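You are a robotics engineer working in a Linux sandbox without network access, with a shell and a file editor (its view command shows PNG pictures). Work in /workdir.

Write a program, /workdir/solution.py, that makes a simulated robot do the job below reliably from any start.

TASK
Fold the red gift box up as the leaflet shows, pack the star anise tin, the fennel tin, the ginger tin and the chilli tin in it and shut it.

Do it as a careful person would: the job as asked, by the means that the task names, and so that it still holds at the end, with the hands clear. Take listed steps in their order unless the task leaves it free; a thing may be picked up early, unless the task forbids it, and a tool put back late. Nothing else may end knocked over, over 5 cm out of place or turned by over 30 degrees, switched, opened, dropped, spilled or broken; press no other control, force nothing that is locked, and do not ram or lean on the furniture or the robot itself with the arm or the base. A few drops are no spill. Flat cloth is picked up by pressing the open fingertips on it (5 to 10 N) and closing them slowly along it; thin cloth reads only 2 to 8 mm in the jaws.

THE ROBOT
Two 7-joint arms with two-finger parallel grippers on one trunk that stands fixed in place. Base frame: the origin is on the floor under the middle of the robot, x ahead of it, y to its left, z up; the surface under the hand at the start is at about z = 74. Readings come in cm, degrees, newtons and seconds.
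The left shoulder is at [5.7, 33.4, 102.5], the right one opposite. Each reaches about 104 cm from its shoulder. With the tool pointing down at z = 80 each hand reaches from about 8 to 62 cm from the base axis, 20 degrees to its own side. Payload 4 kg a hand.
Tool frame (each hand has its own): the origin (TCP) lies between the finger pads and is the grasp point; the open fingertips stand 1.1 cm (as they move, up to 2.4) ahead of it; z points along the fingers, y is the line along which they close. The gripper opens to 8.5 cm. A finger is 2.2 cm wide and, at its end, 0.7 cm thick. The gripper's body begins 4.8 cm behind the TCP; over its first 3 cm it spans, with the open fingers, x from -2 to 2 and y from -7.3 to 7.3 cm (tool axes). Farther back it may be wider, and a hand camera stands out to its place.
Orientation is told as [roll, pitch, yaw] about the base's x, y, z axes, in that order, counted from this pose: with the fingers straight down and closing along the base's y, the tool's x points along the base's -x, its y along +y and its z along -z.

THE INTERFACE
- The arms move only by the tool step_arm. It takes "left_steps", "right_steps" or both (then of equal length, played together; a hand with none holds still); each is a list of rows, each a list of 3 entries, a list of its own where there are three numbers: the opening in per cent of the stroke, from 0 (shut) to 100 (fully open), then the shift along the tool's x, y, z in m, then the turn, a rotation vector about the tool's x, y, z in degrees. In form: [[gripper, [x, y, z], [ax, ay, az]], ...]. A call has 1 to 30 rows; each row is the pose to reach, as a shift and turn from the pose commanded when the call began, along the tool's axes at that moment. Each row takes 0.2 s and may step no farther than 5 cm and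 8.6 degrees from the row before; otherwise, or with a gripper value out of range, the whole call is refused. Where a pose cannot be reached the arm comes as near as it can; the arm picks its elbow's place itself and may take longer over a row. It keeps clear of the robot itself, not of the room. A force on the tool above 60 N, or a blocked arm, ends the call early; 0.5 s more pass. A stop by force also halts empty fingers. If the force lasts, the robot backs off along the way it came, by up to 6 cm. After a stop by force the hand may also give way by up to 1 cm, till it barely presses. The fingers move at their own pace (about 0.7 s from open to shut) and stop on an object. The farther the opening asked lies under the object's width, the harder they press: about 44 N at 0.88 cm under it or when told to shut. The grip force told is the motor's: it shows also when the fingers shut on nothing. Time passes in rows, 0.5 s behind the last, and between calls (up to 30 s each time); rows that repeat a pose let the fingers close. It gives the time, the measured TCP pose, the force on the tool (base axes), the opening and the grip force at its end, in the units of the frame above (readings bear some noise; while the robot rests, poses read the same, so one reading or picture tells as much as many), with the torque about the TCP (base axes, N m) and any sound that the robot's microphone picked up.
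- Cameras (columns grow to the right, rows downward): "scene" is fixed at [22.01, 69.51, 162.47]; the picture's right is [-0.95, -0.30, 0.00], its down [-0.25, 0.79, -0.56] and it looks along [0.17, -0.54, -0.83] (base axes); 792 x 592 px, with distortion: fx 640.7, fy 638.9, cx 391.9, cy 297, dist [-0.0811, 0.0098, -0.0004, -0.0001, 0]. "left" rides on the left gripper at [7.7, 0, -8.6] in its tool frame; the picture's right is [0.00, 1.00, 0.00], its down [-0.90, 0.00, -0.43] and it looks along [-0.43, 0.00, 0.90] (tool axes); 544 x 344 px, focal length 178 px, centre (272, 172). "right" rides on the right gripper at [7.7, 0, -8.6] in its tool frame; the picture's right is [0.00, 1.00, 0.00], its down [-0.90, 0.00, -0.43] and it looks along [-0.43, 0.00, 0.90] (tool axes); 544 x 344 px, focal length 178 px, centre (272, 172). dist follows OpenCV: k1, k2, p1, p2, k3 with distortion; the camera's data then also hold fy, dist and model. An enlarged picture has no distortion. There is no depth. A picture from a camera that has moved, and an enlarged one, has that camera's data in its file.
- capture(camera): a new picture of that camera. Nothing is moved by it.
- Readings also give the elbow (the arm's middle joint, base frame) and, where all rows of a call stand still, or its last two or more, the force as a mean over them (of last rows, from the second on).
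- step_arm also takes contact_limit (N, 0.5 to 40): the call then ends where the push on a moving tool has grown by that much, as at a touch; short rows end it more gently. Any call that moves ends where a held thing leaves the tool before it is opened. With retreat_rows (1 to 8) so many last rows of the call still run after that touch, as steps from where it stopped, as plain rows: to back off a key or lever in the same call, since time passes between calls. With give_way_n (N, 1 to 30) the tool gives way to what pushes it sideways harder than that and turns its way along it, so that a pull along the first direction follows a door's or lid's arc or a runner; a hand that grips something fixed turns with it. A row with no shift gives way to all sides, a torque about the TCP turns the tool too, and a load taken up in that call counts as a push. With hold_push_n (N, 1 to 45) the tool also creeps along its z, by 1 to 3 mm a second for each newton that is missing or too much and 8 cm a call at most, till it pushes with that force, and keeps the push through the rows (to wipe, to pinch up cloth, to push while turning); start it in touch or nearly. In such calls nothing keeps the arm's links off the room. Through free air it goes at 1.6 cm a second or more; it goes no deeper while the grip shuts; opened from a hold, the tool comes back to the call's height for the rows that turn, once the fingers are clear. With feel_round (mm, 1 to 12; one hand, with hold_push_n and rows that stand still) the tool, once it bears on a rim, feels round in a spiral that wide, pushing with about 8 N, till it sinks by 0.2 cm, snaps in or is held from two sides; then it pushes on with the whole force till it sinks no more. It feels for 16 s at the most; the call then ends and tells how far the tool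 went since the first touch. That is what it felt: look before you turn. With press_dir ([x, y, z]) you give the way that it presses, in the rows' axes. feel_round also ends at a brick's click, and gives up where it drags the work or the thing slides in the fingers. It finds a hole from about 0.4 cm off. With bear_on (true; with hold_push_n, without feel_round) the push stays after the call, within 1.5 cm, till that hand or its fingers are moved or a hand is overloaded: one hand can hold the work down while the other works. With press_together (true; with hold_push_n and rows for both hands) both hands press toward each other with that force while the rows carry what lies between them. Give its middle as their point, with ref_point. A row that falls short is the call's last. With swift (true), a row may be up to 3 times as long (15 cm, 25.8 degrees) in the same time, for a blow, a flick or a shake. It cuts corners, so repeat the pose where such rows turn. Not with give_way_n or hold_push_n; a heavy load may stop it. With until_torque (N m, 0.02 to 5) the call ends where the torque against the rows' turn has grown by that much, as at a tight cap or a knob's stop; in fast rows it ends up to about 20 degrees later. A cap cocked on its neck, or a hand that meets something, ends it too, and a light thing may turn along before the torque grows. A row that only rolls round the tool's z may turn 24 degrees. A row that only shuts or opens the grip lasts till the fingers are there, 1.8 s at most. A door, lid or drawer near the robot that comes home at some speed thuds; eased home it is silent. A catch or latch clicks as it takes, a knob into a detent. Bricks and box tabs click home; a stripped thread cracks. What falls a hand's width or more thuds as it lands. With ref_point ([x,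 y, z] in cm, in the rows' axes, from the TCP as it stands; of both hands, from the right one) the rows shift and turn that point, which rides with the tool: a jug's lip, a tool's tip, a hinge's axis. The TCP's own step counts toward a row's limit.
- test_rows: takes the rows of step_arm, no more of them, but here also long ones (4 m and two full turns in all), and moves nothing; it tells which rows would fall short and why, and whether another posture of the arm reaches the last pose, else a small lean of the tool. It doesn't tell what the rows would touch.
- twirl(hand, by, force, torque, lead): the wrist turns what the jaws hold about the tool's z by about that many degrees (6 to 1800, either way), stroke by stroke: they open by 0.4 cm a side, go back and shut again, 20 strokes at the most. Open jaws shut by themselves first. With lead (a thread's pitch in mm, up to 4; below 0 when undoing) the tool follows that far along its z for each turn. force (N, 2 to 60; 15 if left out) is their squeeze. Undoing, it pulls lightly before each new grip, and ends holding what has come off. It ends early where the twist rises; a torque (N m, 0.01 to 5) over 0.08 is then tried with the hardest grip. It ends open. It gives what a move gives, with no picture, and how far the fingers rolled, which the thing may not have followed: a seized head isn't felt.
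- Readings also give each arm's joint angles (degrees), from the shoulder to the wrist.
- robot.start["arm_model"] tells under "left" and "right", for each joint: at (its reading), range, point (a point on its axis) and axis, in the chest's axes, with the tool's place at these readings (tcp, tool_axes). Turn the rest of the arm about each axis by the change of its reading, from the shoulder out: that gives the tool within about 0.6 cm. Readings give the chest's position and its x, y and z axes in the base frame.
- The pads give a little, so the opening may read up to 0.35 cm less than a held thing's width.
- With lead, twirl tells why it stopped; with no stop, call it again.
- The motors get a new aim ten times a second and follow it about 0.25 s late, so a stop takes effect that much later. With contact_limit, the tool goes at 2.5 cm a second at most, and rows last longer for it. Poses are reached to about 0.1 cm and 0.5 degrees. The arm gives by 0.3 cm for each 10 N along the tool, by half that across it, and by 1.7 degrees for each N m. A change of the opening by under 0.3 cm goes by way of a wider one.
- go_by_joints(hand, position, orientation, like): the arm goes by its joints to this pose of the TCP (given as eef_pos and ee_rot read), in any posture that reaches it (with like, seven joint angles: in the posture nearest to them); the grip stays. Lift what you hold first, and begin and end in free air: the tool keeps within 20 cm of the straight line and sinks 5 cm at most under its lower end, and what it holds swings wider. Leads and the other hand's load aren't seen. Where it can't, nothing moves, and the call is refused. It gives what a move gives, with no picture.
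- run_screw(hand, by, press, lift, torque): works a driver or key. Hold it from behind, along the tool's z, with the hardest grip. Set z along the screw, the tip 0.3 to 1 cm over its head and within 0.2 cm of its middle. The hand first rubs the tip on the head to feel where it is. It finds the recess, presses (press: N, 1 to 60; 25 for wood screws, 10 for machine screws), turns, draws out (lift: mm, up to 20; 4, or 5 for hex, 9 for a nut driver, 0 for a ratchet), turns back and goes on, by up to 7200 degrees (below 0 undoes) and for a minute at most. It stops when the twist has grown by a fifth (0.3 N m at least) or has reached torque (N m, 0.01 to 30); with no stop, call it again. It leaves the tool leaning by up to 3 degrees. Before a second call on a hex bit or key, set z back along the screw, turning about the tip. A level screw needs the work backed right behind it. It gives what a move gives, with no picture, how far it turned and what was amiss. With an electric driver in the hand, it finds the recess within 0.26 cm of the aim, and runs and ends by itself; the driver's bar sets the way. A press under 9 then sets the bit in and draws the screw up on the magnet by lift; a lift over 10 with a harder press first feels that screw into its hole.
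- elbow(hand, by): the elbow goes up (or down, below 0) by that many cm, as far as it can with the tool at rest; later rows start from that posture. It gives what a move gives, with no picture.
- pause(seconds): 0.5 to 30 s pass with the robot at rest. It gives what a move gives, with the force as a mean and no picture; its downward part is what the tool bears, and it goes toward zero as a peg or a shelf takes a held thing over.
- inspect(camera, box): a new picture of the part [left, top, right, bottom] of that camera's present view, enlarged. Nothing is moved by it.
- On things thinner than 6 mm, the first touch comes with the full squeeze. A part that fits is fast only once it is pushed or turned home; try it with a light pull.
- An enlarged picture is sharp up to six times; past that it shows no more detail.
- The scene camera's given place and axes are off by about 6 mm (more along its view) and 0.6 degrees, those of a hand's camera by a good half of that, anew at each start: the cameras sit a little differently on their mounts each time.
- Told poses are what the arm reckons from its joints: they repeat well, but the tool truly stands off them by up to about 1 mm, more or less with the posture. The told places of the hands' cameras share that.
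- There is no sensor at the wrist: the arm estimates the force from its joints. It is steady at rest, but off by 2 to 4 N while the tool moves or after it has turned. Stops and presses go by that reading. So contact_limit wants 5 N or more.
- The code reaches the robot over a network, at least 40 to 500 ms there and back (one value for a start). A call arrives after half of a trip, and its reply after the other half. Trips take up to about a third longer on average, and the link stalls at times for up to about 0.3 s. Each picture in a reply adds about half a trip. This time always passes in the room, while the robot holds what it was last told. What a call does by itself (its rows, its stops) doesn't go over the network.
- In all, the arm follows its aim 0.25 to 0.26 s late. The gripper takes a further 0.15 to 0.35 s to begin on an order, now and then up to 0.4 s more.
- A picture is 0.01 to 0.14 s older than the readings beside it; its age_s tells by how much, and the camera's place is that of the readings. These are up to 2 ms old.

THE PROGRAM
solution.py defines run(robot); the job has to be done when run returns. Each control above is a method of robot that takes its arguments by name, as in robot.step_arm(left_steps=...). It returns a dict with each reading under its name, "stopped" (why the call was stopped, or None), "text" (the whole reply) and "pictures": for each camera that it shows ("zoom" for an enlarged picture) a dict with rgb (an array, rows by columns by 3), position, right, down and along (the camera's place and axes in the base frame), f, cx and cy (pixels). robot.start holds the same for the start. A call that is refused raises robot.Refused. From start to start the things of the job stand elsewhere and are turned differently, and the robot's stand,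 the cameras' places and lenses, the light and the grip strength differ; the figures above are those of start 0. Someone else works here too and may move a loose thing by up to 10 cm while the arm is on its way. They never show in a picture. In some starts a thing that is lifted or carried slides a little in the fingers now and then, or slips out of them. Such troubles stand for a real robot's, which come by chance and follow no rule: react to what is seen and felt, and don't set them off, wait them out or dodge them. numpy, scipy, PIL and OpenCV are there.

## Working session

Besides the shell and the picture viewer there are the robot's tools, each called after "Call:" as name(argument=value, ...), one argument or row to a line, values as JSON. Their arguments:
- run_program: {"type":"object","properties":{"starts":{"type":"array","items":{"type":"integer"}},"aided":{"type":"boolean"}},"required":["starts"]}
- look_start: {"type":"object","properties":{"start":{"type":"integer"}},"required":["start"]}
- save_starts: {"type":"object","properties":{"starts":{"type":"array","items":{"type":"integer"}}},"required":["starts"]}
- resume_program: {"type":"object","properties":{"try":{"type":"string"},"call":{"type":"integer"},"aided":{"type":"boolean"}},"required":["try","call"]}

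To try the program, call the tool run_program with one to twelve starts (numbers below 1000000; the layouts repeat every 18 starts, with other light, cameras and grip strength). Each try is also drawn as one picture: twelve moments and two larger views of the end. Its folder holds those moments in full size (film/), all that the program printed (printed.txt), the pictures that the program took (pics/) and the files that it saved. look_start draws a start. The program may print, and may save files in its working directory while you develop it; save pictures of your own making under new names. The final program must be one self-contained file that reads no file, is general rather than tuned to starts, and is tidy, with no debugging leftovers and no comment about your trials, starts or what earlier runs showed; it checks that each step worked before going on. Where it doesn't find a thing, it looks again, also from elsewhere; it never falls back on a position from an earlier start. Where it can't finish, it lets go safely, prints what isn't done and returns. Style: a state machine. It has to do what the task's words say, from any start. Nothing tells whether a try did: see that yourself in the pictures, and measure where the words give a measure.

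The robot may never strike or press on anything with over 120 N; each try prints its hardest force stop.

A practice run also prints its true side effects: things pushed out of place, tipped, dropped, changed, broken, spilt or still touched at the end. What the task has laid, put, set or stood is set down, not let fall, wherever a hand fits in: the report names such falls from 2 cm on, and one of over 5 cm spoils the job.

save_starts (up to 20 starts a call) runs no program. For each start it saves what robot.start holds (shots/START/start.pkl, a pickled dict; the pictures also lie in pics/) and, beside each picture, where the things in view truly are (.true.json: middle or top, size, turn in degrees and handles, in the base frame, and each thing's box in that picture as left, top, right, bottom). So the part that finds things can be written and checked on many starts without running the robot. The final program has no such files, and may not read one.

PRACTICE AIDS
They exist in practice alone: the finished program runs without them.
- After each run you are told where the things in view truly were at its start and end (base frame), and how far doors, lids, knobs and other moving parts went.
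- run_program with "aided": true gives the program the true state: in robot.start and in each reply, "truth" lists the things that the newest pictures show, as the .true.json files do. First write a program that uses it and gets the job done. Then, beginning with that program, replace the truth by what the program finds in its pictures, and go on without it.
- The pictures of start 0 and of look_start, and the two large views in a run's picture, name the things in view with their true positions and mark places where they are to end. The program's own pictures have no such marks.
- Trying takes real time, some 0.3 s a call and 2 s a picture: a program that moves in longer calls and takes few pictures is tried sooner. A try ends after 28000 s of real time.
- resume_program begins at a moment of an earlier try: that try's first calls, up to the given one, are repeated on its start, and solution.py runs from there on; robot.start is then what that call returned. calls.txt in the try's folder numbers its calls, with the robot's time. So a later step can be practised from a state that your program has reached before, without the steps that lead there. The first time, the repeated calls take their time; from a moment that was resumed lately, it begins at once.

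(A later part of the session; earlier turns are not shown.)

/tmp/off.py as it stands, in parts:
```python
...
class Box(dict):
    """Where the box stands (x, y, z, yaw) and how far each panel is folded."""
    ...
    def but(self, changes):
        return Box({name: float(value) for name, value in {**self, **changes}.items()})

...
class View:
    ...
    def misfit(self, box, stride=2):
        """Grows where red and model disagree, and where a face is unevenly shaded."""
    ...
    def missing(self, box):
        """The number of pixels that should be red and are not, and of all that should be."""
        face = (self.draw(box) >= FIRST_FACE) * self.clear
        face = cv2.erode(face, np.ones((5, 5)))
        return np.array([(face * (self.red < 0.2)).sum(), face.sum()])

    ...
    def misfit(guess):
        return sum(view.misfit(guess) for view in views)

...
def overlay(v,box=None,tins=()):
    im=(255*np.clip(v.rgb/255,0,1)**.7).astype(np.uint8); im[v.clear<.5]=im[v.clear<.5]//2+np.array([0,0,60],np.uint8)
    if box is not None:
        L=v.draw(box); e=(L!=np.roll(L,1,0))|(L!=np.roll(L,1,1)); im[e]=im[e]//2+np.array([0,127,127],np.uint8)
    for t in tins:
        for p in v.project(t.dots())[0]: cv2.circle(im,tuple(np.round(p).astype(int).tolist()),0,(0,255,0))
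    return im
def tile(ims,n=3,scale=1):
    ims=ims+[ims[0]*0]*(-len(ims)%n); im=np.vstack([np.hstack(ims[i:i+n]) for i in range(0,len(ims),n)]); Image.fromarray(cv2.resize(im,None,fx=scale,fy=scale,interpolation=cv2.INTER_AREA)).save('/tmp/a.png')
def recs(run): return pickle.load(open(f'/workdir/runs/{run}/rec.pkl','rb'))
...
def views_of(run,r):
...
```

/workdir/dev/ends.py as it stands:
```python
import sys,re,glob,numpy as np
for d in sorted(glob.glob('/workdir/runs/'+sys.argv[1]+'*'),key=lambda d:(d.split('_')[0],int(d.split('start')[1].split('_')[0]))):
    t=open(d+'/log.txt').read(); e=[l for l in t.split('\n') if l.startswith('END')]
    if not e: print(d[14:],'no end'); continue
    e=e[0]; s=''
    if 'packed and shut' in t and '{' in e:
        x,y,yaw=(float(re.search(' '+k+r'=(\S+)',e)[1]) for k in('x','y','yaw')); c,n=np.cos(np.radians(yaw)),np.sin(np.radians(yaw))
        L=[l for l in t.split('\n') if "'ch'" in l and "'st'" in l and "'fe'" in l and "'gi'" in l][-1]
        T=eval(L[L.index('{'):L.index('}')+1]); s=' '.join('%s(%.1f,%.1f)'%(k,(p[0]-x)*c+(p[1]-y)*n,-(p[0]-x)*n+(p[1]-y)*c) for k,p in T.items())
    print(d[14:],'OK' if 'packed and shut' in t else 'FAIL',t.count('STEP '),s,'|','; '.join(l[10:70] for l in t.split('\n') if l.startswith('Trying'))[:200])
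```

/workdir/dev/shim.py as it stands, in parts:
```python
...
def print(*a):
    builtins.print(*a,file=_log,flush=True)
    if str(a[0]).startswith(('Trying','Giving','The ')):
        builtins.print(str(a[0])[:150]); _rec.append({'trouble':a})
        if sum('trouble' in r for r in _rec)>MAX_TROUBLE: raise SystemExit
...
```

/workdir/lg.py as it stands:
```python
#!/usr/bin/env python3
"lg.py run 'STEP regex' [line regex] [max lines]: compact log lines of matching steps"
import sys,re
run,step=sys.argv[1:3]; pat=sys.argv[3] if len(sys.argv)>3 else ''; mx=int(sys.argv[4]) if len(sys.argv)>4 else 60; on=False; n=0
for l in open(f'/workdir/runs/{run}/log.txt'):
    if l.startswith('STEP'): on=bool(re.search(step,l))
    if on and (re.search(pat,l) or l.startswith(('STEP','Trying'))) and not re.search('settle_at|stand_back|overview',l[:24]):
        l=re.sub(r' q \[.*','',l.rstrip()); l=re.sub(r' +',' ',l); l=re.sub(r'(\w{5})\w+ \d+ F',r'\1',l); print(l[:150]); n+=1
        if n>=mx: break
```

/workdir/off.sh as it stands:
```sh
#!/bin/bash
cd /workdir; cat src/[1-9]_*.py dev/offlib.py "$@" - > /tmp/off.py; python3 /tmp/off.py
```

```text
truly, at the end (base frame, cm): red gift box middle [44.0, 16.4, 74.1], turned -90.0 degrees; red gift box right wall top middle [44.1, 6.4, 80.2], turned to 92.1 degrees (shut 90.0, open 0.0); red gift box left wall top middle [44.0, 26.4, 80.2], turned to 92.0 degrees (shut 90.0, open 0.0); red gift box right front ear middle [40.5, 6.4, 77.2], turned to 89.5 degrees (shut 90.0, open 0.0); red gift box right outer wall middle [44.1, 6.0, 77.2], turned to 89.5 degrees (shut 90.0, open 0.0); red gift box right lid wing middle [44.0, 7.4, 77.8], turned to 94.7 degrees (shut 90.0, open 0.0); red gift box left front ear middle [40.5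, 26.4, 77.2], turned to 89.5 degrees (shut 90.0, open 0.0); red gift box left lid wing middle [44.0, 25.5, 77.8], turned to 91.7 degrees (shut 90.0, open 0.0); red gift box left outer wall middle [44.0, 26.7, 77.2], turned to 89.6 degrees (shut 90.0, open 0.0); red gift box left inner wall middle [44.0, 26.0, 77.2], turned to 87.3 degrees (shut 90.0, open 0.0); spice tray middle [38.6, -7.9, 74.6], turned -5.0 degrees; red gift box lid middle [44.1, 16.4, 80.0], turned to 90.8 degrees (shut 90.0, open 0.0); red gift box tuck flap middle [38.1, 16.4, 77.1], turned to 88.8 degrees (shut 90.0, open 0.0); red gift box front wall middle [37.7, 16.4, 77.2], turned to 86.9 degrees (shut 90.0, open 0.0); red gift box back wall middle [50.1, 16.4, 77.2], turned to 91.3 degrees (shut 90.0, open 0.0); red t-shirt middle [63.8, -28.2, 78.8], its own corners (two of the hem, then the upper outer ends) [[73.2, -27.4, 74.7], [62.8, -30.1, 74.6], [71.9, -15.3, 75.6], [70.7, -34.2, 74.5]], the middle of its top edge [52.8, -25.0, 74.9], 12% lying open
truly, parts that move: red gift box left lid wing turns from 90 (shut) to 0 (open) degrees: 0 at the start, 0 to 164.3 on the way, 91.7 at the end; red gift box left back ear turns from 90 (shut) to 0 (open) degrees: 0 at the start, -24.9 to 155.3 on the way, 89.5 at the end; red gift box lid turns from 90 (shut) to 0 (open) degrees: -0 at the start, -42.3 to 90.8 on the way, 90.8 at the end; red gift box right inner wall turns from 90 (shut) to 0 (open) degrees: 0 at the start, 0 to 111.2 on the way, 87.2 at the end; red gift box back wall turns from 90 (shut) to 0 (open) degrees: -0 at the start, -0.1 to 91.3 on the way, 91.3 at the end; red gift box left outer wall turns from 90 (shut) to 0 (open) degrees: 0 at the start, 0 to 90.5 on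 the way, 89.6 at the end; red gift box tuck flap turns from 90 (shut) to 0 (open) degrees: -0 at the start, -0 to 111.1 on the way, 88.8 at the end; red gift box left wall top turns from 90 (shut) to 0 (open) degrees: 0 at the start, -0.6 to 99.2 on the way, 92 at the end
The box is folded, packed and shut.

start 43: the program ran to its end; ended at 1172 s after 443 calls; force stops 0; side effects: none; picture: runs/064_start43/film.png
truly, at the start (base frame, cm): red gift box middle [35.9, 22.3, 74.1], turned -88.0 degrees; star anise tin middle [29.3, -10.4, 76.0], turned 66.0 degrees; red gift box inside top [36.3, 22.3, 74.3], turned -88.0 degrees; fennel tin middle [30.2, -18.1, 76.0], turned 91.0 degrees; ginger tin middle [37.1, -9.5, 76.0], turned 116.0 degrees; chilli tin middle [37.9, -17.3, 76.0], turned 141.0 degrees; red gift box lid middle [54.1, 23.0, 74.1], turned to -0.0 degrees (shut 90.0, open 0.0); red gift box back wall middle [45.1, 22.6, 74.1], turned to -0.0 degrees (shut 90.0, open 0.0); red gift box right lid wing middle [54.7, 11.5, 74.1], turned to 0.0 degrees (shut 90.0, open 0.0); red t-shirt middle [63.8, -33.2, 78.8], its own corners (two of the hem, then the upper outer ends) [[73.2, -32.4, 74.7], [62.8, -35.1, 74.6], [71.9, -20.3, 75.6], [70.7, -39.2, 74.5]], the middle of its top edge [52.8, -30.0, 74.9], 12% lying open; red gift box right back ear middle [45.4, 9.9, 74.1], turned to 0.0 degrees (shut 90.0, open 0.0); red gift box tuck flap middle [62.8, 23.3, 74.1], turned to -0.0 degrees (shut 90.0, open 0.0); red gift box left lid wing middle [53.8, 34.5, 74.1], turned to 0.0 degrees (shut 90.0, open 0.0); red gift box left back ear middle [44.4, 35.4, 74.1], turned to 0.0 degrees (shut 90.0, open 0.0); red gift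 box right outer wall middle [36.4, 8.9, 74.1], turned to 0.0 degrees (shut 90.0, open 0.0); spice tray middle [33.6, -13.8, 74.6], turned 96.0 degrees
truly, at the end (base frame, cm): red gift box middle [44.0, 16.2, 74.1], turned -90.0 degrees; red gift box right wall top middle [44.0, 6.1, 80.3], turned to 90.2 degrees (shut 90.0, open 0.0); red gift box left wall top middle [44.0, 26.2, 80.2], turned to 92.1 degrees (shut 90.0, open 0.0); red gift box right front ear middle [40.4, 6.2, 77.2], turned to 89.5 degrees (shut 90.0, open 0.0); red gift box right lid wing middle [43.9, 7.0, 77.8], turned to 90.8 degrees (shut 90.0, open 0.0); red gift box right outer wall middle [44.0, 5.8, 77.2], turned to 89.5 degrees (shut 90.0, open 0.0); red gift box left lid wing middle [44.0, 25.3, 77.8], turned to 91.3 degrees (shut 90.0, open 0.0); red gift box left front ear middle [40.4, 26.2, 77.2], turned to 89.5 degrees (shut 90.0, open 0.0); red gift box left outer wall middle [44.0, 26.5, 77.2], turned to 89.6 degrees (shut 90.0, open 0.0); red gift box left inner wall middle [44.0, 25.8, 77.2], turned to 87.2 degrees (shut 90.0, open 0.0); red gift box lid middle [44.0, 16.2, 80.1], turned to 90.3 degrees (shut 90.0, open 0.0); spice tray middle [33.6, -13.8, 74.6], turned 96.0 degrees; red gift box tuck flap middle [38.1, 16.2, 77.2], turned to 89.1 degrees (shut 90.0, open 0.0); red gift box front wall middle [37.7, 16.2, 77.2], turned to 86.5 degrees (shut 90.0, open 0.0); red gift box back wall middle [50.1, 16.1, 77.2], turned to 91.2 degrees (shut 90.0, open 0.0); red t-shirt middle [63.8, -33.2, 78.8], its own corners (two of the hem, then the upper outer ends) [[73.2, -32.4, 74.7], [62.8, -35.1, 74.6], [71.9, -20.3, 75.6], [70.7, -39.2, 74.5]], the middle of its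 top edge [52.8, -30.0, 74.9], 12% lying open
truly, parts that move: red gift box lid turns from 90 (shut) to 0 (open) degrees: -0 at the start, -40.7 to 90.3 on the way, 90.3 at the end; red gift box back wall turns from 90 (shut) to 0 (open) degrees: -0 at the start, -0.1 to 91.2 on the way, 91.2 at the end; red gift box right lid wing turns from 90 (shut) to 0 (open) degrees: 0 at the start, -0.1 to 163.3 on the way, 90.8 at the end; red gift box right back ear turns from 90 (shut) to 0 (open) degrees: 0 at the start, -4.9 to 155.8 on the way, 89.6 at the end; red gift box tuck flap turns from 90 (shut) to 0 (open) degrees: -0 at the start, -0.2 to 109.1 on the way, 89.1 at the end; red gift box left lid wing turns from 90 (shut) to 0 (open) degrees: 0 at the start, 0 to 164 on the way, 91.3 at the end; red gift box left back ear turns from 90 (shut) to 0 (open) degrees: 0 at the start, -24.8 to 153.8 on the way, 89.5 at the end; red gift box right outer wall turns from 90 (shut) to 0 (open) degrees: 0 at the start, -0.7 to 90.8 on the way, 89.5 at the end
The box is folded, packed and shut.

start 45: the program ran to its end; ended at 1266 s after 444 calls; force stops 0; side effects: none; picture: runs/064_start45/film.png
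truly, at the start (base frame, cm): red gift box middle [34.9, 15.0, 74.1], turned -89.0 degrees; star anise tin middle [36.6, -24.9, 76.0], turned -101.0 degrees; red gift box inside top [35.3, 15.0, 74.3], turned -89.0 degrees; fennel tin middle [34.0, -17.5, 76.0], turned -76.0 degrees; ginger tin middle [29.2, -27.4, 76.0], turned -51.0 degrees; chilli tin middle [26.7, -20.1, 76.0], turned -26.0 degrees; red gift box lid middle [53.2, 15.4, 74.1], turned to -0.0 degrees (shut 90.0, open 0.0); red gift box right lid wing middle [53.6, 4.0, 74.1], turned to 0.0 degrees (shut 90.0, open 0.0); red gift box back wall middle [44.2, 15.2, 74.1], turned to -0.0 degrees (shut 90.0, open 0.0); red gift box tuck flap middle [61.9, 15.6, 74.1], turned to -0.0 degrees (shut 90.0, open 0.0); leaflet middle [75.7, 10.8, 87.3], turned -91.0 degrees; red gift box right back ear middle [44.3, 2.5, 74.1], turned to 0.0 degrees (shut 90.0, open 0.0); red gift box left lid wing middle [53.0, 26.9, 74.1], turned to 0.0 degrees (shut 90.0, open 0.0); red gift box left back ear middle [43.7, 27.9, 74.1], turned to 0.0 degrees (shut 90.0, open 0.0); red gift box right outer wall middle [35.3, 1.6, 74.1], turned to 0.0 degrees (shut 90.0, open 0.0); red gift box right wall top middle [35.4, -1.8, 74.1], turned to 0.0 degrees (shut 90.0, open 0.0)
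truly, at the end (base frame, cm): red gift box middle [44.1, 16.1, 74.1], turned -90.0 degrees; red gift box right wall top middle [44.1, 6.1, 80.3], turned to 90.0 degrees (shut 90.0, open 0.0); red gift box left wall top middle [44.1, 26.1, 80.2], turned to 92.2 degrees (shut 90.0, open 0.0); red gift box right lid wing middle [44.1, 7.0, 77.8], turned to 91.3 degrees (shut 90.0, open 0.0); red gift box right front ear middle [40.5, 6.1, 77.2], turned to 89.5 degrees (shut 90.0, open 0.0); red gift box right outer wall middle [44.1, 5.8, 77.2], turned to 89.5 degrees (shut 90.0, open 0.0); red gift box right inner wall middle [44.1, 6.5, 77.2], turned to 89.3 degrees (shut 90.0, open 0.0); red gift box left lid wing middle [44.1, 25.4, 77.8], turned to 89.3 degrees (shut 90.0, open 0.0); red gift box left front ear middle [40.6, 26.1, 77.2], turned to 89.5 degrees (shut 90.0, open 0.0); red gift box left outer wall middle [44.1, 26.5, 77.2], turned to 89.6 degrees (shut 90.0, open 0.0); red gift box left inner wall middle [44.1, 25.8, 77.2], turned to 87.2 degrees (shut 90.0, open 0.0); red gift box lid middle [44.1, 16.1, 80.1], turned to 90.3 degrees (shut 90.0, open 0.0); red gift box tuck flap middle [38.2, 16.1, 77.2], turned to 89.2 degrees (shut 90.0, open 0.0); red gift box front wall middle [37.8, 16.1, 77.2], turned to 87.1 degrees (shut 90.0, open 0.0); red gift box back wall middle [50.2, 16.1, 77.2], turned to 91.2 degrees (shut 90.0, open 0.0); spice tray middle [31.6, -22.5, 74.6], turned -71.0 degrees
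truly, parts that move: red gift box lid turns from 90 (shut) to 0 (open) degrees: -0 at the start, -42 to 90.3 on the way, 90.3 at the end; red gift box right lid wing turns from 90 (shut) to 0 (open) degrees: 0 at the start, -1.4 to 165.2 on the way, 91.3 at the end; red gift box back wall turns from 90 (shut) to 0 (open) degrees: -0 at the start, -0.1 to 91.2 on the way, 91.2 at the end; red gift box tuck flap turns from 90 (shut) to 0 (open) degrees: -0 at the start, -0 to 110.2 on the way, 89.2 at the end; red gift box right back ear turns from 90 (shut) to 0 (open) degrees: 0 at the start, -4.9 to 155.6 on the way, 89.6 at the end; red gift box left lid wing turns from 90 (shut) to 0 (open) degrees: 0 at the start, 0 to 163.9 on the way, 89.3 at the end; red gift box left back ear turns from 90 (shut) to 0 (open) degrees: 0 at the start, -24.7 to 155.1 on the way, 89.5 at the end; red gift box right outer wall turns from 90 (shut) to 0 (open) degrees: 0 at the start, -1.9 to 90.4 on the way, 89.5 at the end
The box is folded, packed and shut.

start 46: the program ran to its end; ended at 1207 s after 433 calls; force stops 0; side effects: none; picture: runs/064_start46/film.png
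truly, at the start (base frame, cm): red gift box middle [43.7, 15.6, 74.1], turned 18.0 degrees; star anise tin middle [27.7, -19.5, 76.0], turned 70.0 degrees; red gift box inside top [43.6, 16.0, 74.3], turned 18.0 degrees; fennel tin middle [29.0, -27.2, 76.0], turned 95.0 degrees; ginger tin middle [35.3, -18.2, 76.0], turned 120.0 degrees; chilli tin middle [36.6, -25.9, 76.0], turned 145.0 degrees; red gift box right front ear middle [58.6, 10.9, 74.1], turned to -0.0 degrees (shut 90.0, open 0.0); red gift box right outer wall middle [56.5, 19.7, 74.1], turned to 0.0 degrees (shut 90.0, open 0.0); red gift box front wall middle [46.5, 6.9, 74.1], turned to 0.0 degrees (shut 90.0, open 0.0); red gift box right wall top middle [59.7, 20.7, 74.1], turned to 0.0 degrees (shut 90.0, open 0.0); red gift box right inner wall middle [62.9, 21.8, 74.1], turned to 0.0 degrees (shut 90.0, open 0.0); red gift box right back ear middle [53.1, 28.1, 74.1], turned to 0.0 degrees (shut 90.0, open 0.0); leaflet middle [78.0, 18.1, 87.3], turned -85.0 degrees; red gift box back wall middle [40.9, 24.4, 74.1], turned to -0.0 degrees (shut 90.0, open 0.0); red t-shirt middle [63.8, -33.2, 78.8], its own corners (two of the hem, then the upper outer ends) [[73.2, -32.4, 74.7], [62.8, -35.1, 74.6], [71.9, -20.3, 75.6], [70.7, -39.2, 74.5]], the middle of its top edge [52.8, -30.0, 74.9], 12% lying open; spice tray middle [32.2, -22.7, 74.6], turned 100.0 degrees
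truly, at the end (base frame, cm): red gift box middle [44.0, 16.0, 74.1], turned -90.0 degrees; red gift box right wall top middle [43.9, 6.0, 80.2], turned to 91.1 degrees (shut 90.0, open 0.0); red gift box left wall top middle [44.1, 26.1, 80.2], turned to 92.2 degrees (shut 90.0, open 0.0); red gift box right lid wing middle [43.8, 6.8, 77.9], turned to 89.0 degrees (shut 90.0, open 0.0); red gift box right front ear middle [40.3, 6.1, 77.3], turned to 89.5 degrees (shut 90.0, open 0.0); red gift box right outer wall middle [43.9, 5.7, 77.2], turned to 89.5 degrees (shut 90.0, open 0.0); red gift box left lid wing middle [44.0, 25.2, 77.9], turned to 90.9 degrees (shut 90.0, open 0.0); red gift box left front ear middle [40.4, 26.1, 77.3], turned to 89.5 degrees (shut 90.0, open 0.0); red gift box left outer wall middle [44.1, 26.4, 77.2], turned to 89.6 degrees (shut 90.0, open 0.0); red gift box left inner wall middle [44.0, 25.7, 77.2], turned to 87.1 degrees (shut 90.0, open 0.0); red gift box lid middle [44.0, 16.0, 80.1], turned to 90.0 degrees (shut 90.0, open 0.0); red gift box tuck flap middle [38.1, 16.1, 77.3], turned to 89.4 degrees (shut 90.0, open 0.0); red gift box front wall middle [37.6, 16.1, 77.2], turned to 86.0 degrees (shut 90.0, open 0.0); red gift box back wall middle [50.0, 16.0, 77.2], turned to 91.2 degrees (shut 90.0, open 0.0); spice tray middle [32.2, -22.7, 74.6], turned 100.0 degrees; red t-shirt middle [63.8, -33.2, 78.8], its own corners (two of the hem, then the upper outer ends) [[73.2, -32.4, 74.7], [62.8, -35.1, 74.6], [71.9, -20.3, 75.6], [70.7, -39.2, 74.5]], the middle of its top edge [52.8, -30.0, 74.9], 12% lying open
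truly, parts that move: red gift box right front ear turns from 90 (shut) to 0 (open) degrees: -0 at the start, -73.4 to 151.8 on the way, 89.5 at the end; red gift box right outer wall turns from 90 (shut) to 0 (open) degrees: 0 at the start, -0.3 to 91.3 on the way, 89.5 at the end; red gift box front wall turns from 90 (shut) to 0 (open) degrees: 0 at the start, 0 to 160.9 on the way, 86 at the end; red gift box right wall top turns from 90 (shut) to 0 (open) degrees: 0 at the start, -0.7 to 98.3 on the way, 91.1 at the end; red gift box right inner wall turns from 90 (shut) to 0 (open) degrees: 0 at the start, 0 to 110.5 on the way, 88.3 at the end; red gift box right back ear turns from 90 (shut) to 0 (open) degrees: 0 at the start, -5.2 to 155.6 on the way, 89.6 at the end; red gift box back wall turns from 90 (shut) to 0 (open) degrees: -0 at the start, -0.1 to 91.3 on the way, 91.2 at the end; red gift box right lid wing turns from 90 (shut) to 0 (open) degrees: 0 at the start, 0 to 163.1 on the way, 89 at the end
The box is folded, packed and shut.

start 48: the program ran to its end; ended at 1256 s after 440 calls; force stops 0; side effects: none; picture: runs/064_start48/film.png
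truly, at the start (base frame, cm): red gift box middle [50.1, 19.1, 74.1], turned 13.0 degrees; star anise tin middle [41.0, -17.6, 76.0], turned -33.0 degrees; red gift box inside top [50.0, 19.5, 74.3], turned 13.0 degrees; fennel tin middle [33.2, -17.1, 76.0], turned -8.0 degrees; ginger tin middle [40.5, -25.4, 76.0], turned 17.0 degrees; chilli tin middle [32.7, -24.9, 76.0], turned 42.0 degrees; red t-shirt middle [68.8, -23.2, 78.8], its own corners (two of the hem, then the upper outer ends) [[78.2, -22.4, 74.7], [67.8, -25.1, 74.6], [76.9, -10.3, 75.6], [75.7, -29.2, 74.5]], the middle of its top edge [57.8, -20.0, 74.9], 12% lying open; spice tray middle [36.8, -21.3, 74.6], turned -3.0 degrees; red gift box left outer wall middle [37.0, 16.1, 74.1], turned to 0.0 degrees (shut 90.0, open 0.0); red gift box left front ear middle [39.7, 7.4, 74.1], turned to -0.0 degrees (shut 90.0, open 0.0); red gift box left wall top middle [33.7, 15.3, 74.1], turned to 0.0 degrees (shut 90.0, open 0.0); red gift box front wall middle [52.1, 10.2, 74.1], turned to 0.0 degrees (shut 90.0, open 0.0); washing tub middle [79.0, -21.0, 78.2], turned -90.0 degrees; red gift box left back ear middle [35.6, 25.1, 74.1], turned to 0.0 degrees (shut 90.0, open 0.0); red gift box left inner wall middle [30.5, 14.6, 74.1], turned to 0.0 degrees (shut 90.0, open 0.0); red gift box back wall middle [48.0, 28.1, 74.1], turned to -0.0 degrees (shut 90.0, open 0.0)
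truly, at the end (base frame, cm): red gift box middle [44.1, 16.2, 74.1], turned -90.0 degrees; red gift box right wall top middle [44.2, 6.1, 80.3], turned to 89.2 degrees (shut 90.0, open 0.0); red gift box left wall top middle [44.1, 26.2, 80.2], turned to 91.9 degrees (shut 90.0, open 0.0); red gift box right lid wing middle [44.1, 6.9, 77.8], turned to 89.0 degrees (shut 90.0, open 0.0); red gift box right front ear middle [40.6, 6.2, 77.2], turned to 89.5 degrees (shut 90.0, open 0.0); red gift box right outer wall middle [44.2, 5.8, 77.2], turned to 89.5 degrees (shut 90.0, open 0.0); red gift box left lid wing middle [44.1, 25.4, 77.8], turned to 89.7 degrees (shut 90.0, open 0.0); red gift box left front ear middle [40.6, 26.2, 77.2], turned to 89.5 degrees (shut 90.0, open 0.0); red gift box left outer wall middle [44.1, 26.5, 77.2], turned to 89.6 degrees (shut 90.0, open 0.0); red gift box left inner wall middle [44.1, 25.8, 77.2], turned to 87.4 degrees (shut 90.0, open 0.0); red gift box lid middle [44.2, 16.2, 80.1], turned to 90.1 degrees (shut 90.0, open 0.0); red gift box tuck flap middle [38.2, 16.2, 77.2], turned to 89.3 degrees (shut 90.0, open 0.0); red gift box front wall middle [37.8, 16.2, 77.2], turned to 86.9 degrees (shut 90.0, open 0.0); red gift box back wall middle [50.2, 16.2, 77.2], turned to 91.2 degrees (shut 90.0, open 0.0); spice tray middle [36.8, -21.3, 74.6], turned -3.0 degrees; red t-shirt middle [68.8, -23.2, 78.8], its own corners (two of the hem, then the upper outer ends) [[78.2, -22.4, 74.7], [67.8, -25.1, 74.6], [76.9, -10.3, 75.6], [75.7, -29.2, 74.5]], the middle of its top edge [57.8, -20.0, 74.9], 12% lying open
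truly, parts that move: red gift box left outer wall turns from 90 (shut) to 0 (open) degrees: 0 at the start, 0 to 90.5 on the way, 89.6 at the end; red gift box left front ear turns from 90 (shut) to 0 (open) degrees: -0 at the start, -73 to 156.8 on the way, 89.5 at the end; red gift box left wall top turns from 90 (shut) to 0 (open) degrees: 0 at the start, -0.6 to 99 on the way, 91.9 at the end; red gift box front wall turns from 90 (shut) to 0 (open) degrees: 0 at the start, 0 to 160.8 on the way, 86.9 at the end; red gift box left back ear turns from 90 (shut) to 0 (open) degrees: 0 at the start, -24.8 to 154.2 on the way, 89.5 at the end; red gift box left inner wall turns from 90 (shut) to 0 (open) degrees: 0 at the start, 0 to 109.3 on the way, 87.4 at the end; red gift box back wall turns from 90 (shut) to 0 (open) degrees: -0 at the start, -0.1 to 91.3 on the way, 91.2 at the end; red gift box lid turns from 90 (shut) to 0 (open) degrees: 0 at the start, -39.7 to 90.2 on the way, 90.1 at the end
The box is folded, packed and shut.

start 52: the program ran to its end; ended at 1152 s after 440 calls; force stops 0; side effects: none; picture: runs/064_start52/film.png
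truly, at the start (base frame, cm): red gift box middle [36.0, 17.2, 74.1], turned -112.0 degrees; star anise tin middle [36.9, -26.8, 76.0], turned -125.0 degrees; red gift box inside top [36.3, 17.0, 74.3], turned -112.0 degrees; fennel tin middle [37.6, -19.1, 76.0], turned -100.0 degrees; ginger tin middle [29.2, -26.2, 76.0], turned -75.0 degrees; chilli tin middle [29.8, -18.4, 76.0], turned -50.0 degrees; red gift box back wall middle [44.5, 13.7, 74.1], turned to -0.0 degrees (shut 90.0, open 0.0); red gift box lid middle [52.9, 10.3, 74.1], turned to 0.0 degrees (shut 90.0, open 0.0); red gift box right back ear middle [39.6, 2.0, 74.1], turned to 0.0 degrees (shut 90.0, open 0.0); red gift box right lid wing middle [48.7, -0.3, 74.1], turned to 0.0 degrees (shut 90.0, open 0.0); red gift box right outer wall middle [30.9, 4.8, 74.1], turned to 0.0 degrees (shut 90.0, open 0.0); red gift box left back ear middle [49.2, 25.6, 74.1], turned to 0.0 degrees (shut 90.0, open 0.0); red gift box tuck flap middle [60.9, 7.1, 74.1], turned to -0.0 degrees (shut 90.0, open 0.0); red gift box left lid wing middle [57.3, 20.9, 74.1], turned to 0.0 degrees (shut 90.0, open 0.0); red gift box right wall top middle [29.7, 1.6, 74.1], turned to 0.0 degrees (shut 90.0, open 0.0); red t-shirt middle [63.8, -33.2, 78.8], its own corners (two of the hem, then the upper outer ends) [[73.2, -32.4, 74.7], [62.8, -35.1, 74.6], [71.9, -20.3, 75.6], [70.7, -39.2, 74.5]], the middle of its top edge [52.8, -30.0, 74.9], 12% lying open
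truly, at the end (base frame, cm): red gift box middle [44.1, 16.0, 74.1], turned -91.0 degrees; red gift box right wall top middle [43.9, 6.0, 80.2], turned to 91.4 degrees (shut 90.0, open 0.0); red gift box left wall top middle [44.2, 26.0, 80.2], turned to 92.0 degrees (shut 90.0, open 0.0); red gift box right lid wing middle [43.9, 6.9, 77.8], turned to 92.5 degrees (shut 90.0, open 0.0); red gift box right front ear middle [40.4, 6.0, 77.2], turned to 89.5 degrees (shut 90.0, open 0.0); red gift box right outer wall middle [43.9, 5.6, 77.2], turned to 89.5 degrees (shut 90.0, open 0.0); red gift box left lid wing middle [44.2, 25.2, 77.8], turned to 90.8 degrees (shut 90.0, open 0.0); red gift box left front ear middle [40.6, 26.1, 77.2], turned to 89.5 degrees (shut 90.0, open 0.0); red gift box left outer wall middle [44.2, 26.4, 77.2], turned to 89.6 degrees (shut 90.0, open 0.0); red gift box left inner wall middle [44.2, 25.6, 77.2], turned to 87.3 degrees (shut 90.0, open 0.0); red gift box lid middle [44.1, 16.0, 80.1], turned to 90.2 degrees (shut 90.0, open 0.0); red gift box tuck flap middle [38.2, 16.1, 77.2], turned to 89.3 degrees (shut 90.0, open 0.0); red gift box front wall middle [37.8, 16.1, 77.2], turned to 86.9 degrees (shut 90.0, open 0.0); red gift box back wall middle [50.2, 15.9, 77.2], turned to 91.3 degrees (shut 90.0, open 0.0); spice tray middle [33.4, -22.6, 74.6], turned -95.0 degrees; red t-shirt middle [63.8, -33.2, 78.8], its own corners (two of the hem, then the upper outer ends) [[73.2, -32.4, 74.7], [62.8, -35.1, 74.6], [71.9, -20.3, 75.6], [70.7, -39.2, 74.5]], the middle of its top edge [52.8, -30.0, 74.9], 12% lying open
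truly, parts that move: red gift box back wall turns from 90 (shut) to 0 (open) degrees: -0 at the start, -0.1 to 91.3 on the way, 91.3 at the end; red gift box lid turns from 90 (shut) to 0 (open) degrees: 0 at the start, -40.7 to 90.2 on the way, 90.2 at the end; red gift box right back ear turns from 90 (shut) to 0 (open) degrees: 0 at the start, -5 to 157.4 on the way, 89.6 at the end; red gift box right lid wing turns from 90 (shut) to 0 (open) degrees: 0 at the start, 0 to 164.6 on the way, 92.5 at the end; red gift box right outer wall turns from 90 (shut) to 0 (open) degrees: 0 at the start, -1.3 to 90.5 on the way, 89.5 at the end; red gift box left back ear turns from 90 (shut) to 0 (open) degrees: 0 at the start, -24.8 to 155.2 on the way, 89.5 at the end; red gift box tuck flap turns from 90 (shut) to 0 (open) degrees: -0 at the start, -0.1 to 110.1 on the way, 89.3 at the end; red gift box left lid wing turns from 90 (shut) to 0 (open) degrees: 0 at the start, 0 to 163.8 on the way, 90.8 at the end
The box is folded, packed and shut.

start 53: the program ran to its end; ended at 1221 s after 440 calls; force stops 0; side effects: none; picture: runs/064_start53/film.png
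truly, at the start (base frame, cm): red gift box middle [37.4, 14.2, 74.1], turned -114.0 degrees; star anise tin middle [39.3, -26.7, 76.0], turned 7.0 degrees; red gift box inside top [37.7, 14.1, 74.3], turned -114.0 degrees; fennel tin middle [33.0, -31.4, 76.0], turned 32.0 degrees; ginger tin middle [43.9, -32.9, 76.0], turned 57.0 degrees; chilli tin middle [37.7, -37.6, 76.0], turned 82.0 degrees; red gift box back wall middle [45.8, 10.5, 74.1], turned to -0.0 degrees (shut 90.0, open 0.0); red gift box lid middle [54.1, 6.9, 74.1], turned to 0.0 degrees (shut 90.0, open 0.0); red gift box right back ear middle [40.6, -1.1, 74.1], turned to 0.0 degrees (shut 90.0, open 0.0); red gift box right lid wing middle [49.6, -3.6, 74.1], turned to 0.0 degrees (shut 90.0, open 0.0); red gift box right outer wall middle [32.0, 2.0, 74.1], turned to 0.0 degrees (shut 90.0, open 0.0); red gift box left back ear middle [50.8, 22.3, 74.1], turned to 0.0 degrees (shut 90.0, open 0.0); spice tray middle [38.5, -32.1, 74.6], turned 37.0 degrees; red gift box left lid wing middle [58.8, 17.4, 74.1], turned to 0.0 degrees (shut 90.0, open 0.0); red gift box right wall top middle [30.6, -1.1, 74.1], turned to 0.0 degrees (shut 90.0, open 0.0); red gift box tuck flap middle [62.0, 3.4, 74.1], turned to -0.0 degrees (shut 90.0, open 0.0)
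truly, at the end (base frame, cm): red gift box middle [44.1, 16.0, 74.1], turned -90.0 degrees; red gift box right wall top middle [44.1, 6.0, 80.3], turned to 89.0 degrees (shut 90.0, open 0.0); red gift box left wall top middle [44.1, 26.1, 80.2], turned to 91.9 degrees (shut 90.0, open 0.0); red gift box right lid wing middle [44.1, 6.8, 77.8], turned to 89.3 degrees (shut 90.0, open 0.0); red gift box right front ear middle [40.5, 6.0, 77.2], turned to 89.5 degrees (shut 90.0, open 0.0); red gift box right outer wall middle [44.1, 5.7, 77.2], turned to 89.5 degrees (shut 90.0, open 0.0); red gift box right inner wall middle [44.1, 6.4, 77.3], turned to 90.3 degrees (shut 90.0, open 0.0); red gift box left lid wing middle [44.0, 25.2, 77.8], turned to 89.5 degrees (shut 90.0, open 0.0); red gift box left front ear middle [40.5, 26.0, 77.2], turned to 89.5 degrees (shut 90.0, open 0.0); red gift box left outer wall middle [44.1, 26.4, 77.2], turned to 89.6 degrees (shut 90.0, open 0.0); red gift box left inner wall middle [44.1, 25.7, 77.2], turned to 87.4 degrees (shut 90.0, open 0.0); red gift box lid middle [44.1, 16.0, 80.1], turned to 90.4 degrees (shut 90.0, open 0.0); red gift box tuck flap middle [38.2, 16.0, 77.2], turned to 89.1 degrees (shut 90.0, open 0.0); red gift box front wall middle [37.8, 16.0, 77.2], turned to 87.2 degrees (shut 90.0, open 0.0); red gift box back wall middle [50.2, 16.0, 77.2], turned to 91.2 degrees (shut 90.0, open 0.0); spice tray middle [38.5, -32.1, 74.6], turned 37.0 degrees
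truly, parts that move: red gift box back wall turns from 90 (shut) to 0 (open) degrees: -0 at the start, -0.1 to 91.3 on the way, 91.2 at the end; red gift box lid turns from 90 (shut) to 0 (open) degrees: 0 at the start, -40.2 to 90.4 on the way, 90.4 at the end; red gift box right back ear turns from 90 (shut) to 0 (open) degrees: 0 at the start, -5.1 to 155.1 on the way, 89.6 at the end; red gift box right lid wing turns from 90 (shut) to 0 (open) degrees: 0 at the start, 0 to 163.7 on the way, 89.3 at the end; red gift box right outer wall turns from 90 (shut) to 0 (open) degrees: 0 at the start, -0.4 to 90.5 on the way, 89.5 at the end; red gift box left back ear turns from 90 (shut) to 0 (open) degrees: 0 at the start, -24.9 to 153.5 on the way, 89.5 at the end; red gift box left lid wing turns from 90 (shut) to 0 (open) degrees: 0 at the start, 0 to 163.9 on the way, 89.5 at the end; red gift box right wall top turns from 90 (shut) to 0 (open) degrees: 0 at the start, -0.6 to 98.4 on the way, 89 at the end
The box is folded, packed and shut.
```

```bash
cd /workdir; cp -r src dev/src064; python3 dev/ends.py 064 | cut -c1-150; grep -h '^  ! ' runs/064*/log.txt | grep -v 'heard: click' | sed -E 's/[0-9.]+/N/g' | cut -c1-150 | sort | uniq -c | sort -rn | head; for d in runs/064*; do grep '^STEP' $d/log.txt | sed 's/ call.*//' | sort | uniq -c | awk -v d=$d '$1>1{print d,$0}'; done; grep -h END runs/064*/log.txt | sed 's/.*real/real/' | tr '\n' ' '
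```

```text
064_start36 OK 22 st(-3.3,3.6) fe(3.3,2.9) gi(-3.3,-2.1) ch(3.4,-2.1) | 
064_start37 OK 23 st(-3.4,3.1) fe(3.3,3.0) gi(-3.4,-2.3) ch(3.2,-2.4) | pack the ginger tin: the tin is no longer where it was
064_start38 OK 22 st(-3.5,3.3) fe(3.1,3.4) gi(-3.4,-2.1) ch(3.2,-2.2) | 
064_start40 OK 22 st(-3.5,3.4) fe(3.1,3.3) gi(-3.5,-2.1) ch(3.1,-2.2) | 
064_start41 OK 22 st(-3.4,3.3) fe(3.3,3.2) gi(-3.3,-2.2) ch(3.3,-2.1) | 
064_start42 OK 23 st(-3.3,3.1) fe(3.4,3.2) gi(-3.2,-2.0) ch(3.3,-2.3) | 
064_start43 OK 22 st(-3.3,3.1) fe(3.3,3.2) gi(-3.3,-2.1) ch(3.3,-2.1) | 
064_start45 OK 22 st(-3.3,3.2) fe(3.3,3.2) gi(-3.3,-2.0) ch(3.3,-2.1) | 
064_start46 OK 22 st(-3.4,3.1) fe(3.1,3.1) gi(-3.5,-2.4) ch(3.2,-2.2) | 
064_start48 OK 22 st(-3.3,3.2) fe(3.4,3.0) gi(-3.3,-2.2) ch(3.4,-2.3) | 
064_start52 OK 22 st(-3.5,3.4) fe(3.1,3.1) gi(-3.5,-1.9) ch(3.0,-2.2) | 
064_start53 OK 22 st(-3.3,3.3) fe(3.3,3.1) gi(-3.4,-2.0) ch(3.2,-2.1) | 
      8   ! N touch stopped in row N (right hand): the force on the tool changed by as much as was asked; the commanded pose now lies on the row's line, as fa
      4   ! N roll_inner_wall stopped in row N (left hand): the held thing left the tool; the commanded pose is now the measured one
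      3   ! N meet_edge right hand out of reach, approached as far as the arm can: row N (row N: the arm would meet the robot's body; short by N cm and N degr
      1   ! N fold_wing stopped in row N (right hand): the held thing left the tool; the commanded pose is now the measured one
runs/064_start37       2 STEP TIN ginger
runs/064_start42       2 STEP WING right
real 1267 cpu 47 real 1254 cpu 47 real 1240 cpu 46 real 1281 cpu 47 real 1271 cpu 50 real 1374 cpu 48 real 1221 cpu 45 real 1230 cpu 45 real 1218 cpu 45 real 1270 cpu 48 real 1257 cpu 43 real 1271 cpu 45 
```

View /workdir/runs/064_start37/film.png

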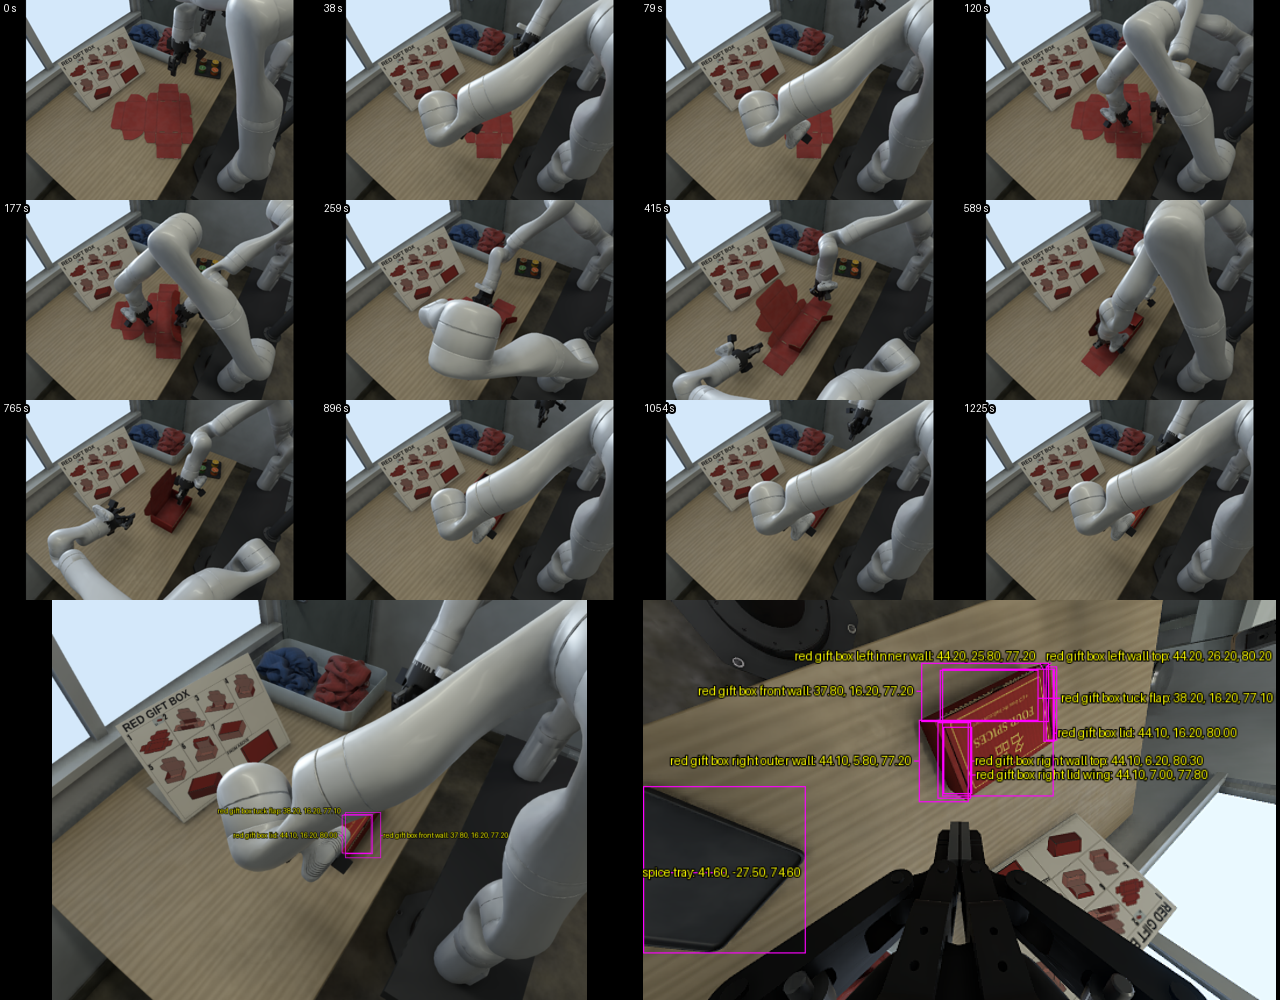

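```bash
cd /workdir; grep -c 'meet the robot' runs/064*/log.txt | grep -v ':0'; grep -B2 -A2 'meet the robot' runs/064_start42/log.txt | cut -c1-180 | head -12; ./lg.py 064_start42 'WING right' '' 24 | cut -c1-140
```

```text
runs/064_start42/log.txt:3
  . 39 s r meet_edge 1105 F [1 1 0] w 0.0 34.5 x=31.2 y=26.7 yaw=-90.6  q [51, 64, -57, 83, 57, 64, 62]
  . 40 s r meet_edge 1106 F [-1  1  0] w 0.0 34.3 x=31.2 y=26.7 yaw=-90.6  q [51, 64, -56, 83, 57, 64, 62]
  ! 40 meet_edge right hand out of reach, approached as far as the arm can: row 2 (row 2: the arm would meet the robot's body; short by 0.3 cm and 0.0 degrees)
  . 41 s r meet_edge 1106 F [-1  1  0] w 0.0 34.3 x=31.2 y=26.7 yaw=-90.6  q [51, 64, -56, 83, 57, 64, 62]
  ! 41 meet_edge right hand out of reach, approached as far as the arm can: row 1 (row 1: the arm would meet the robot's body; short by 0.6 cm and 0.0 degrees)
  . 42 s r meet_edge 1106 F [-1  1  0] w 0.0 34.7 x=31.2 y=26.7 yaw=-90.6  q [51, 64, -56, 83, 57, 64, 62]
  ! 42 meet_edge right hand out of reach, approached as far as the arm can: row 1 (row 1: the arm would meet the robot's body; short by 0.7 cm and 0.0 degrees)
  . 43 s r meet_edge 1106 F [-5  0  3] w 0.0 32.8 x=31.2 y=26.7 yaw=-90.6  q [50, 65, -56, 82, 57, 64, 64]
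  . 44 s r meet_edge 1112 F [-12  -2   3] w 0.0 32.7 x=31.2 y=26.7 yaw=-90.6  q [50, 66, -57, 81, 56, 64, 64]
STEP WING right call 304 t 840.2
 . 305 s l appro [ 0 2 -1] w 0.0 32.3 F=87 B=91 lw=92 x=44.0 y=16.0 yaw=-90.0 
 . 306 s r appro [ 3 -3 1] w 5.2 0.1 F=87 B=91 lw=92 x=44.0 y=16.0 yaw=-90.0 
 approach 308 share 0.67 miss 1/24230 err [0.14 0.02 0.27] |
 . 309 s l hold 1025 F [-1 2 3] w 0.0 31.7 F=87 B=91 x=44.0 y=16.0 yaw=-90.0 
 . 310 s l press 458 F [-5 4 36] w 0.0 33.0 F=87 B=91 x=44.0 y=16.0 yaw=-90.0 
 . 311 s r fold_ [ 0 -5 0] w 3.12 0.1 F=87 B=91 rw=134 x=44.1 y=16.0 yaw=-90.0 
 . 312 s r fold_ [-1 -4 2] w 1.48 0.9 F=87 B=91 L=-3 rw=162 x=44.1 y=16.0 yaw=-90.0 
 . 313 s r fold_ [ 2 -2 0] w 5.25 0.0 F=87 B=91 rw=89 x=44.1 y=16.0 yaw=-90.0 
 . 314 s l fold_ [1 2 0] w 0.0 32.0 F=87 B=91 lw=92 rw=89 x=44.0 y=16.0 yaw=-90.0 
 finish 318 share 0.61 miss 118/87667 err [0.11 0.04 0.12] lt:90/93 li:90/86 rt:90/93 rw:58/89 | lw=92 rw=89 x=44.0 y=16.0 yaw=-90.0
 tins 318 0
STEP WING right call 318 t 877.6
 . 319 s l appro [1 3 3] w 0.0 31.9 F=87 B=91 lw=92 x=44.0 y=16.0 yaw=-90.0 
 . 320 s r appro [ 2 -3 0] w 5.2 0.0 F=87 B=91 lw=92 rw=89 x=44.0 y=16.0 yaw=-90.0 
 approach 322 share 0.73 miss 8/22646 err [0.14 0.09 0.27] |
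 . 323 s l hold 1025 F [0 3 3] w 0.0 32.5 F=87 B=91 x=44.0 y=16.0 yaw=-90.0 
 . 324 s l press 458 F [-4 4 34] w 0.0 32.5 F=87 B=91 x=44.0 y=16.0 yaw=-90.0 
 . 325 s r fold_ [ 1 -4 2] w 1.45 1.4 F=87 B=91 rw=163 x=44.0 y=16.0 yaw=-90.0 
 . 326 s r fold_ [ 3 -4 -1] w 5.28 0.0 F=87 B=91 rw=95 x=44.0 y=16.0 yaw=-90.0 
 . 327 s l fold_ [0 0 1] w 0.0 32.0 F=87 B=91 lw=92 rw=95 x=44.0 y=16.2 yaw=-90.0 
 finish 331 share 0.66 miss 0/89439 err [0.08 0. 0.1 ] lt:90/93 li:90/86 rt:90/93 | lw=92 rw=95 x=44.0 y=16.2 yaw=-90.0
 tins 331 0
```

```bash
cd /workdir; ./off.sh <<'E'
run='064_start42'
r=[r for r in recs(run) if r.get('kind')=='finish' and r['n']==318][0]
vs=views_of(run,r); b=Box(r['got'])
for v in vs: print([(a,round(float(v.misfit(b.but({'right wing':a}))))) for a in range(33,125,7)])
print([sum(v.missing(b.but({'right wing':a})) for v in vs)[0] for a in(58,89)])
tile([overlay(v,bb) for bb in(b,b.but({'right wing':89})) for v in vs],2,1)
E
```

```text
[(33, 4339), (40, 4300), (47, 4270), (54, 4283), (61, 4303), (68, 4305), (75, 4309), (82, 4305), (89, 4292), (96, 4318), (103, 4368), (110, 4432), (117, 4492), (124, 4590)]
[(33, 5173), (40, 5058), (47, 4922), (54, 4818), (61, 4920), (68, 4894), (75, 4876), (82, 4856), (89, 4812), (96, 4864), (103, 4852), (110, 4853), (117, 4862), (124, 4853)]
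[np.float32(118.0), np.float32(0.0)]
```

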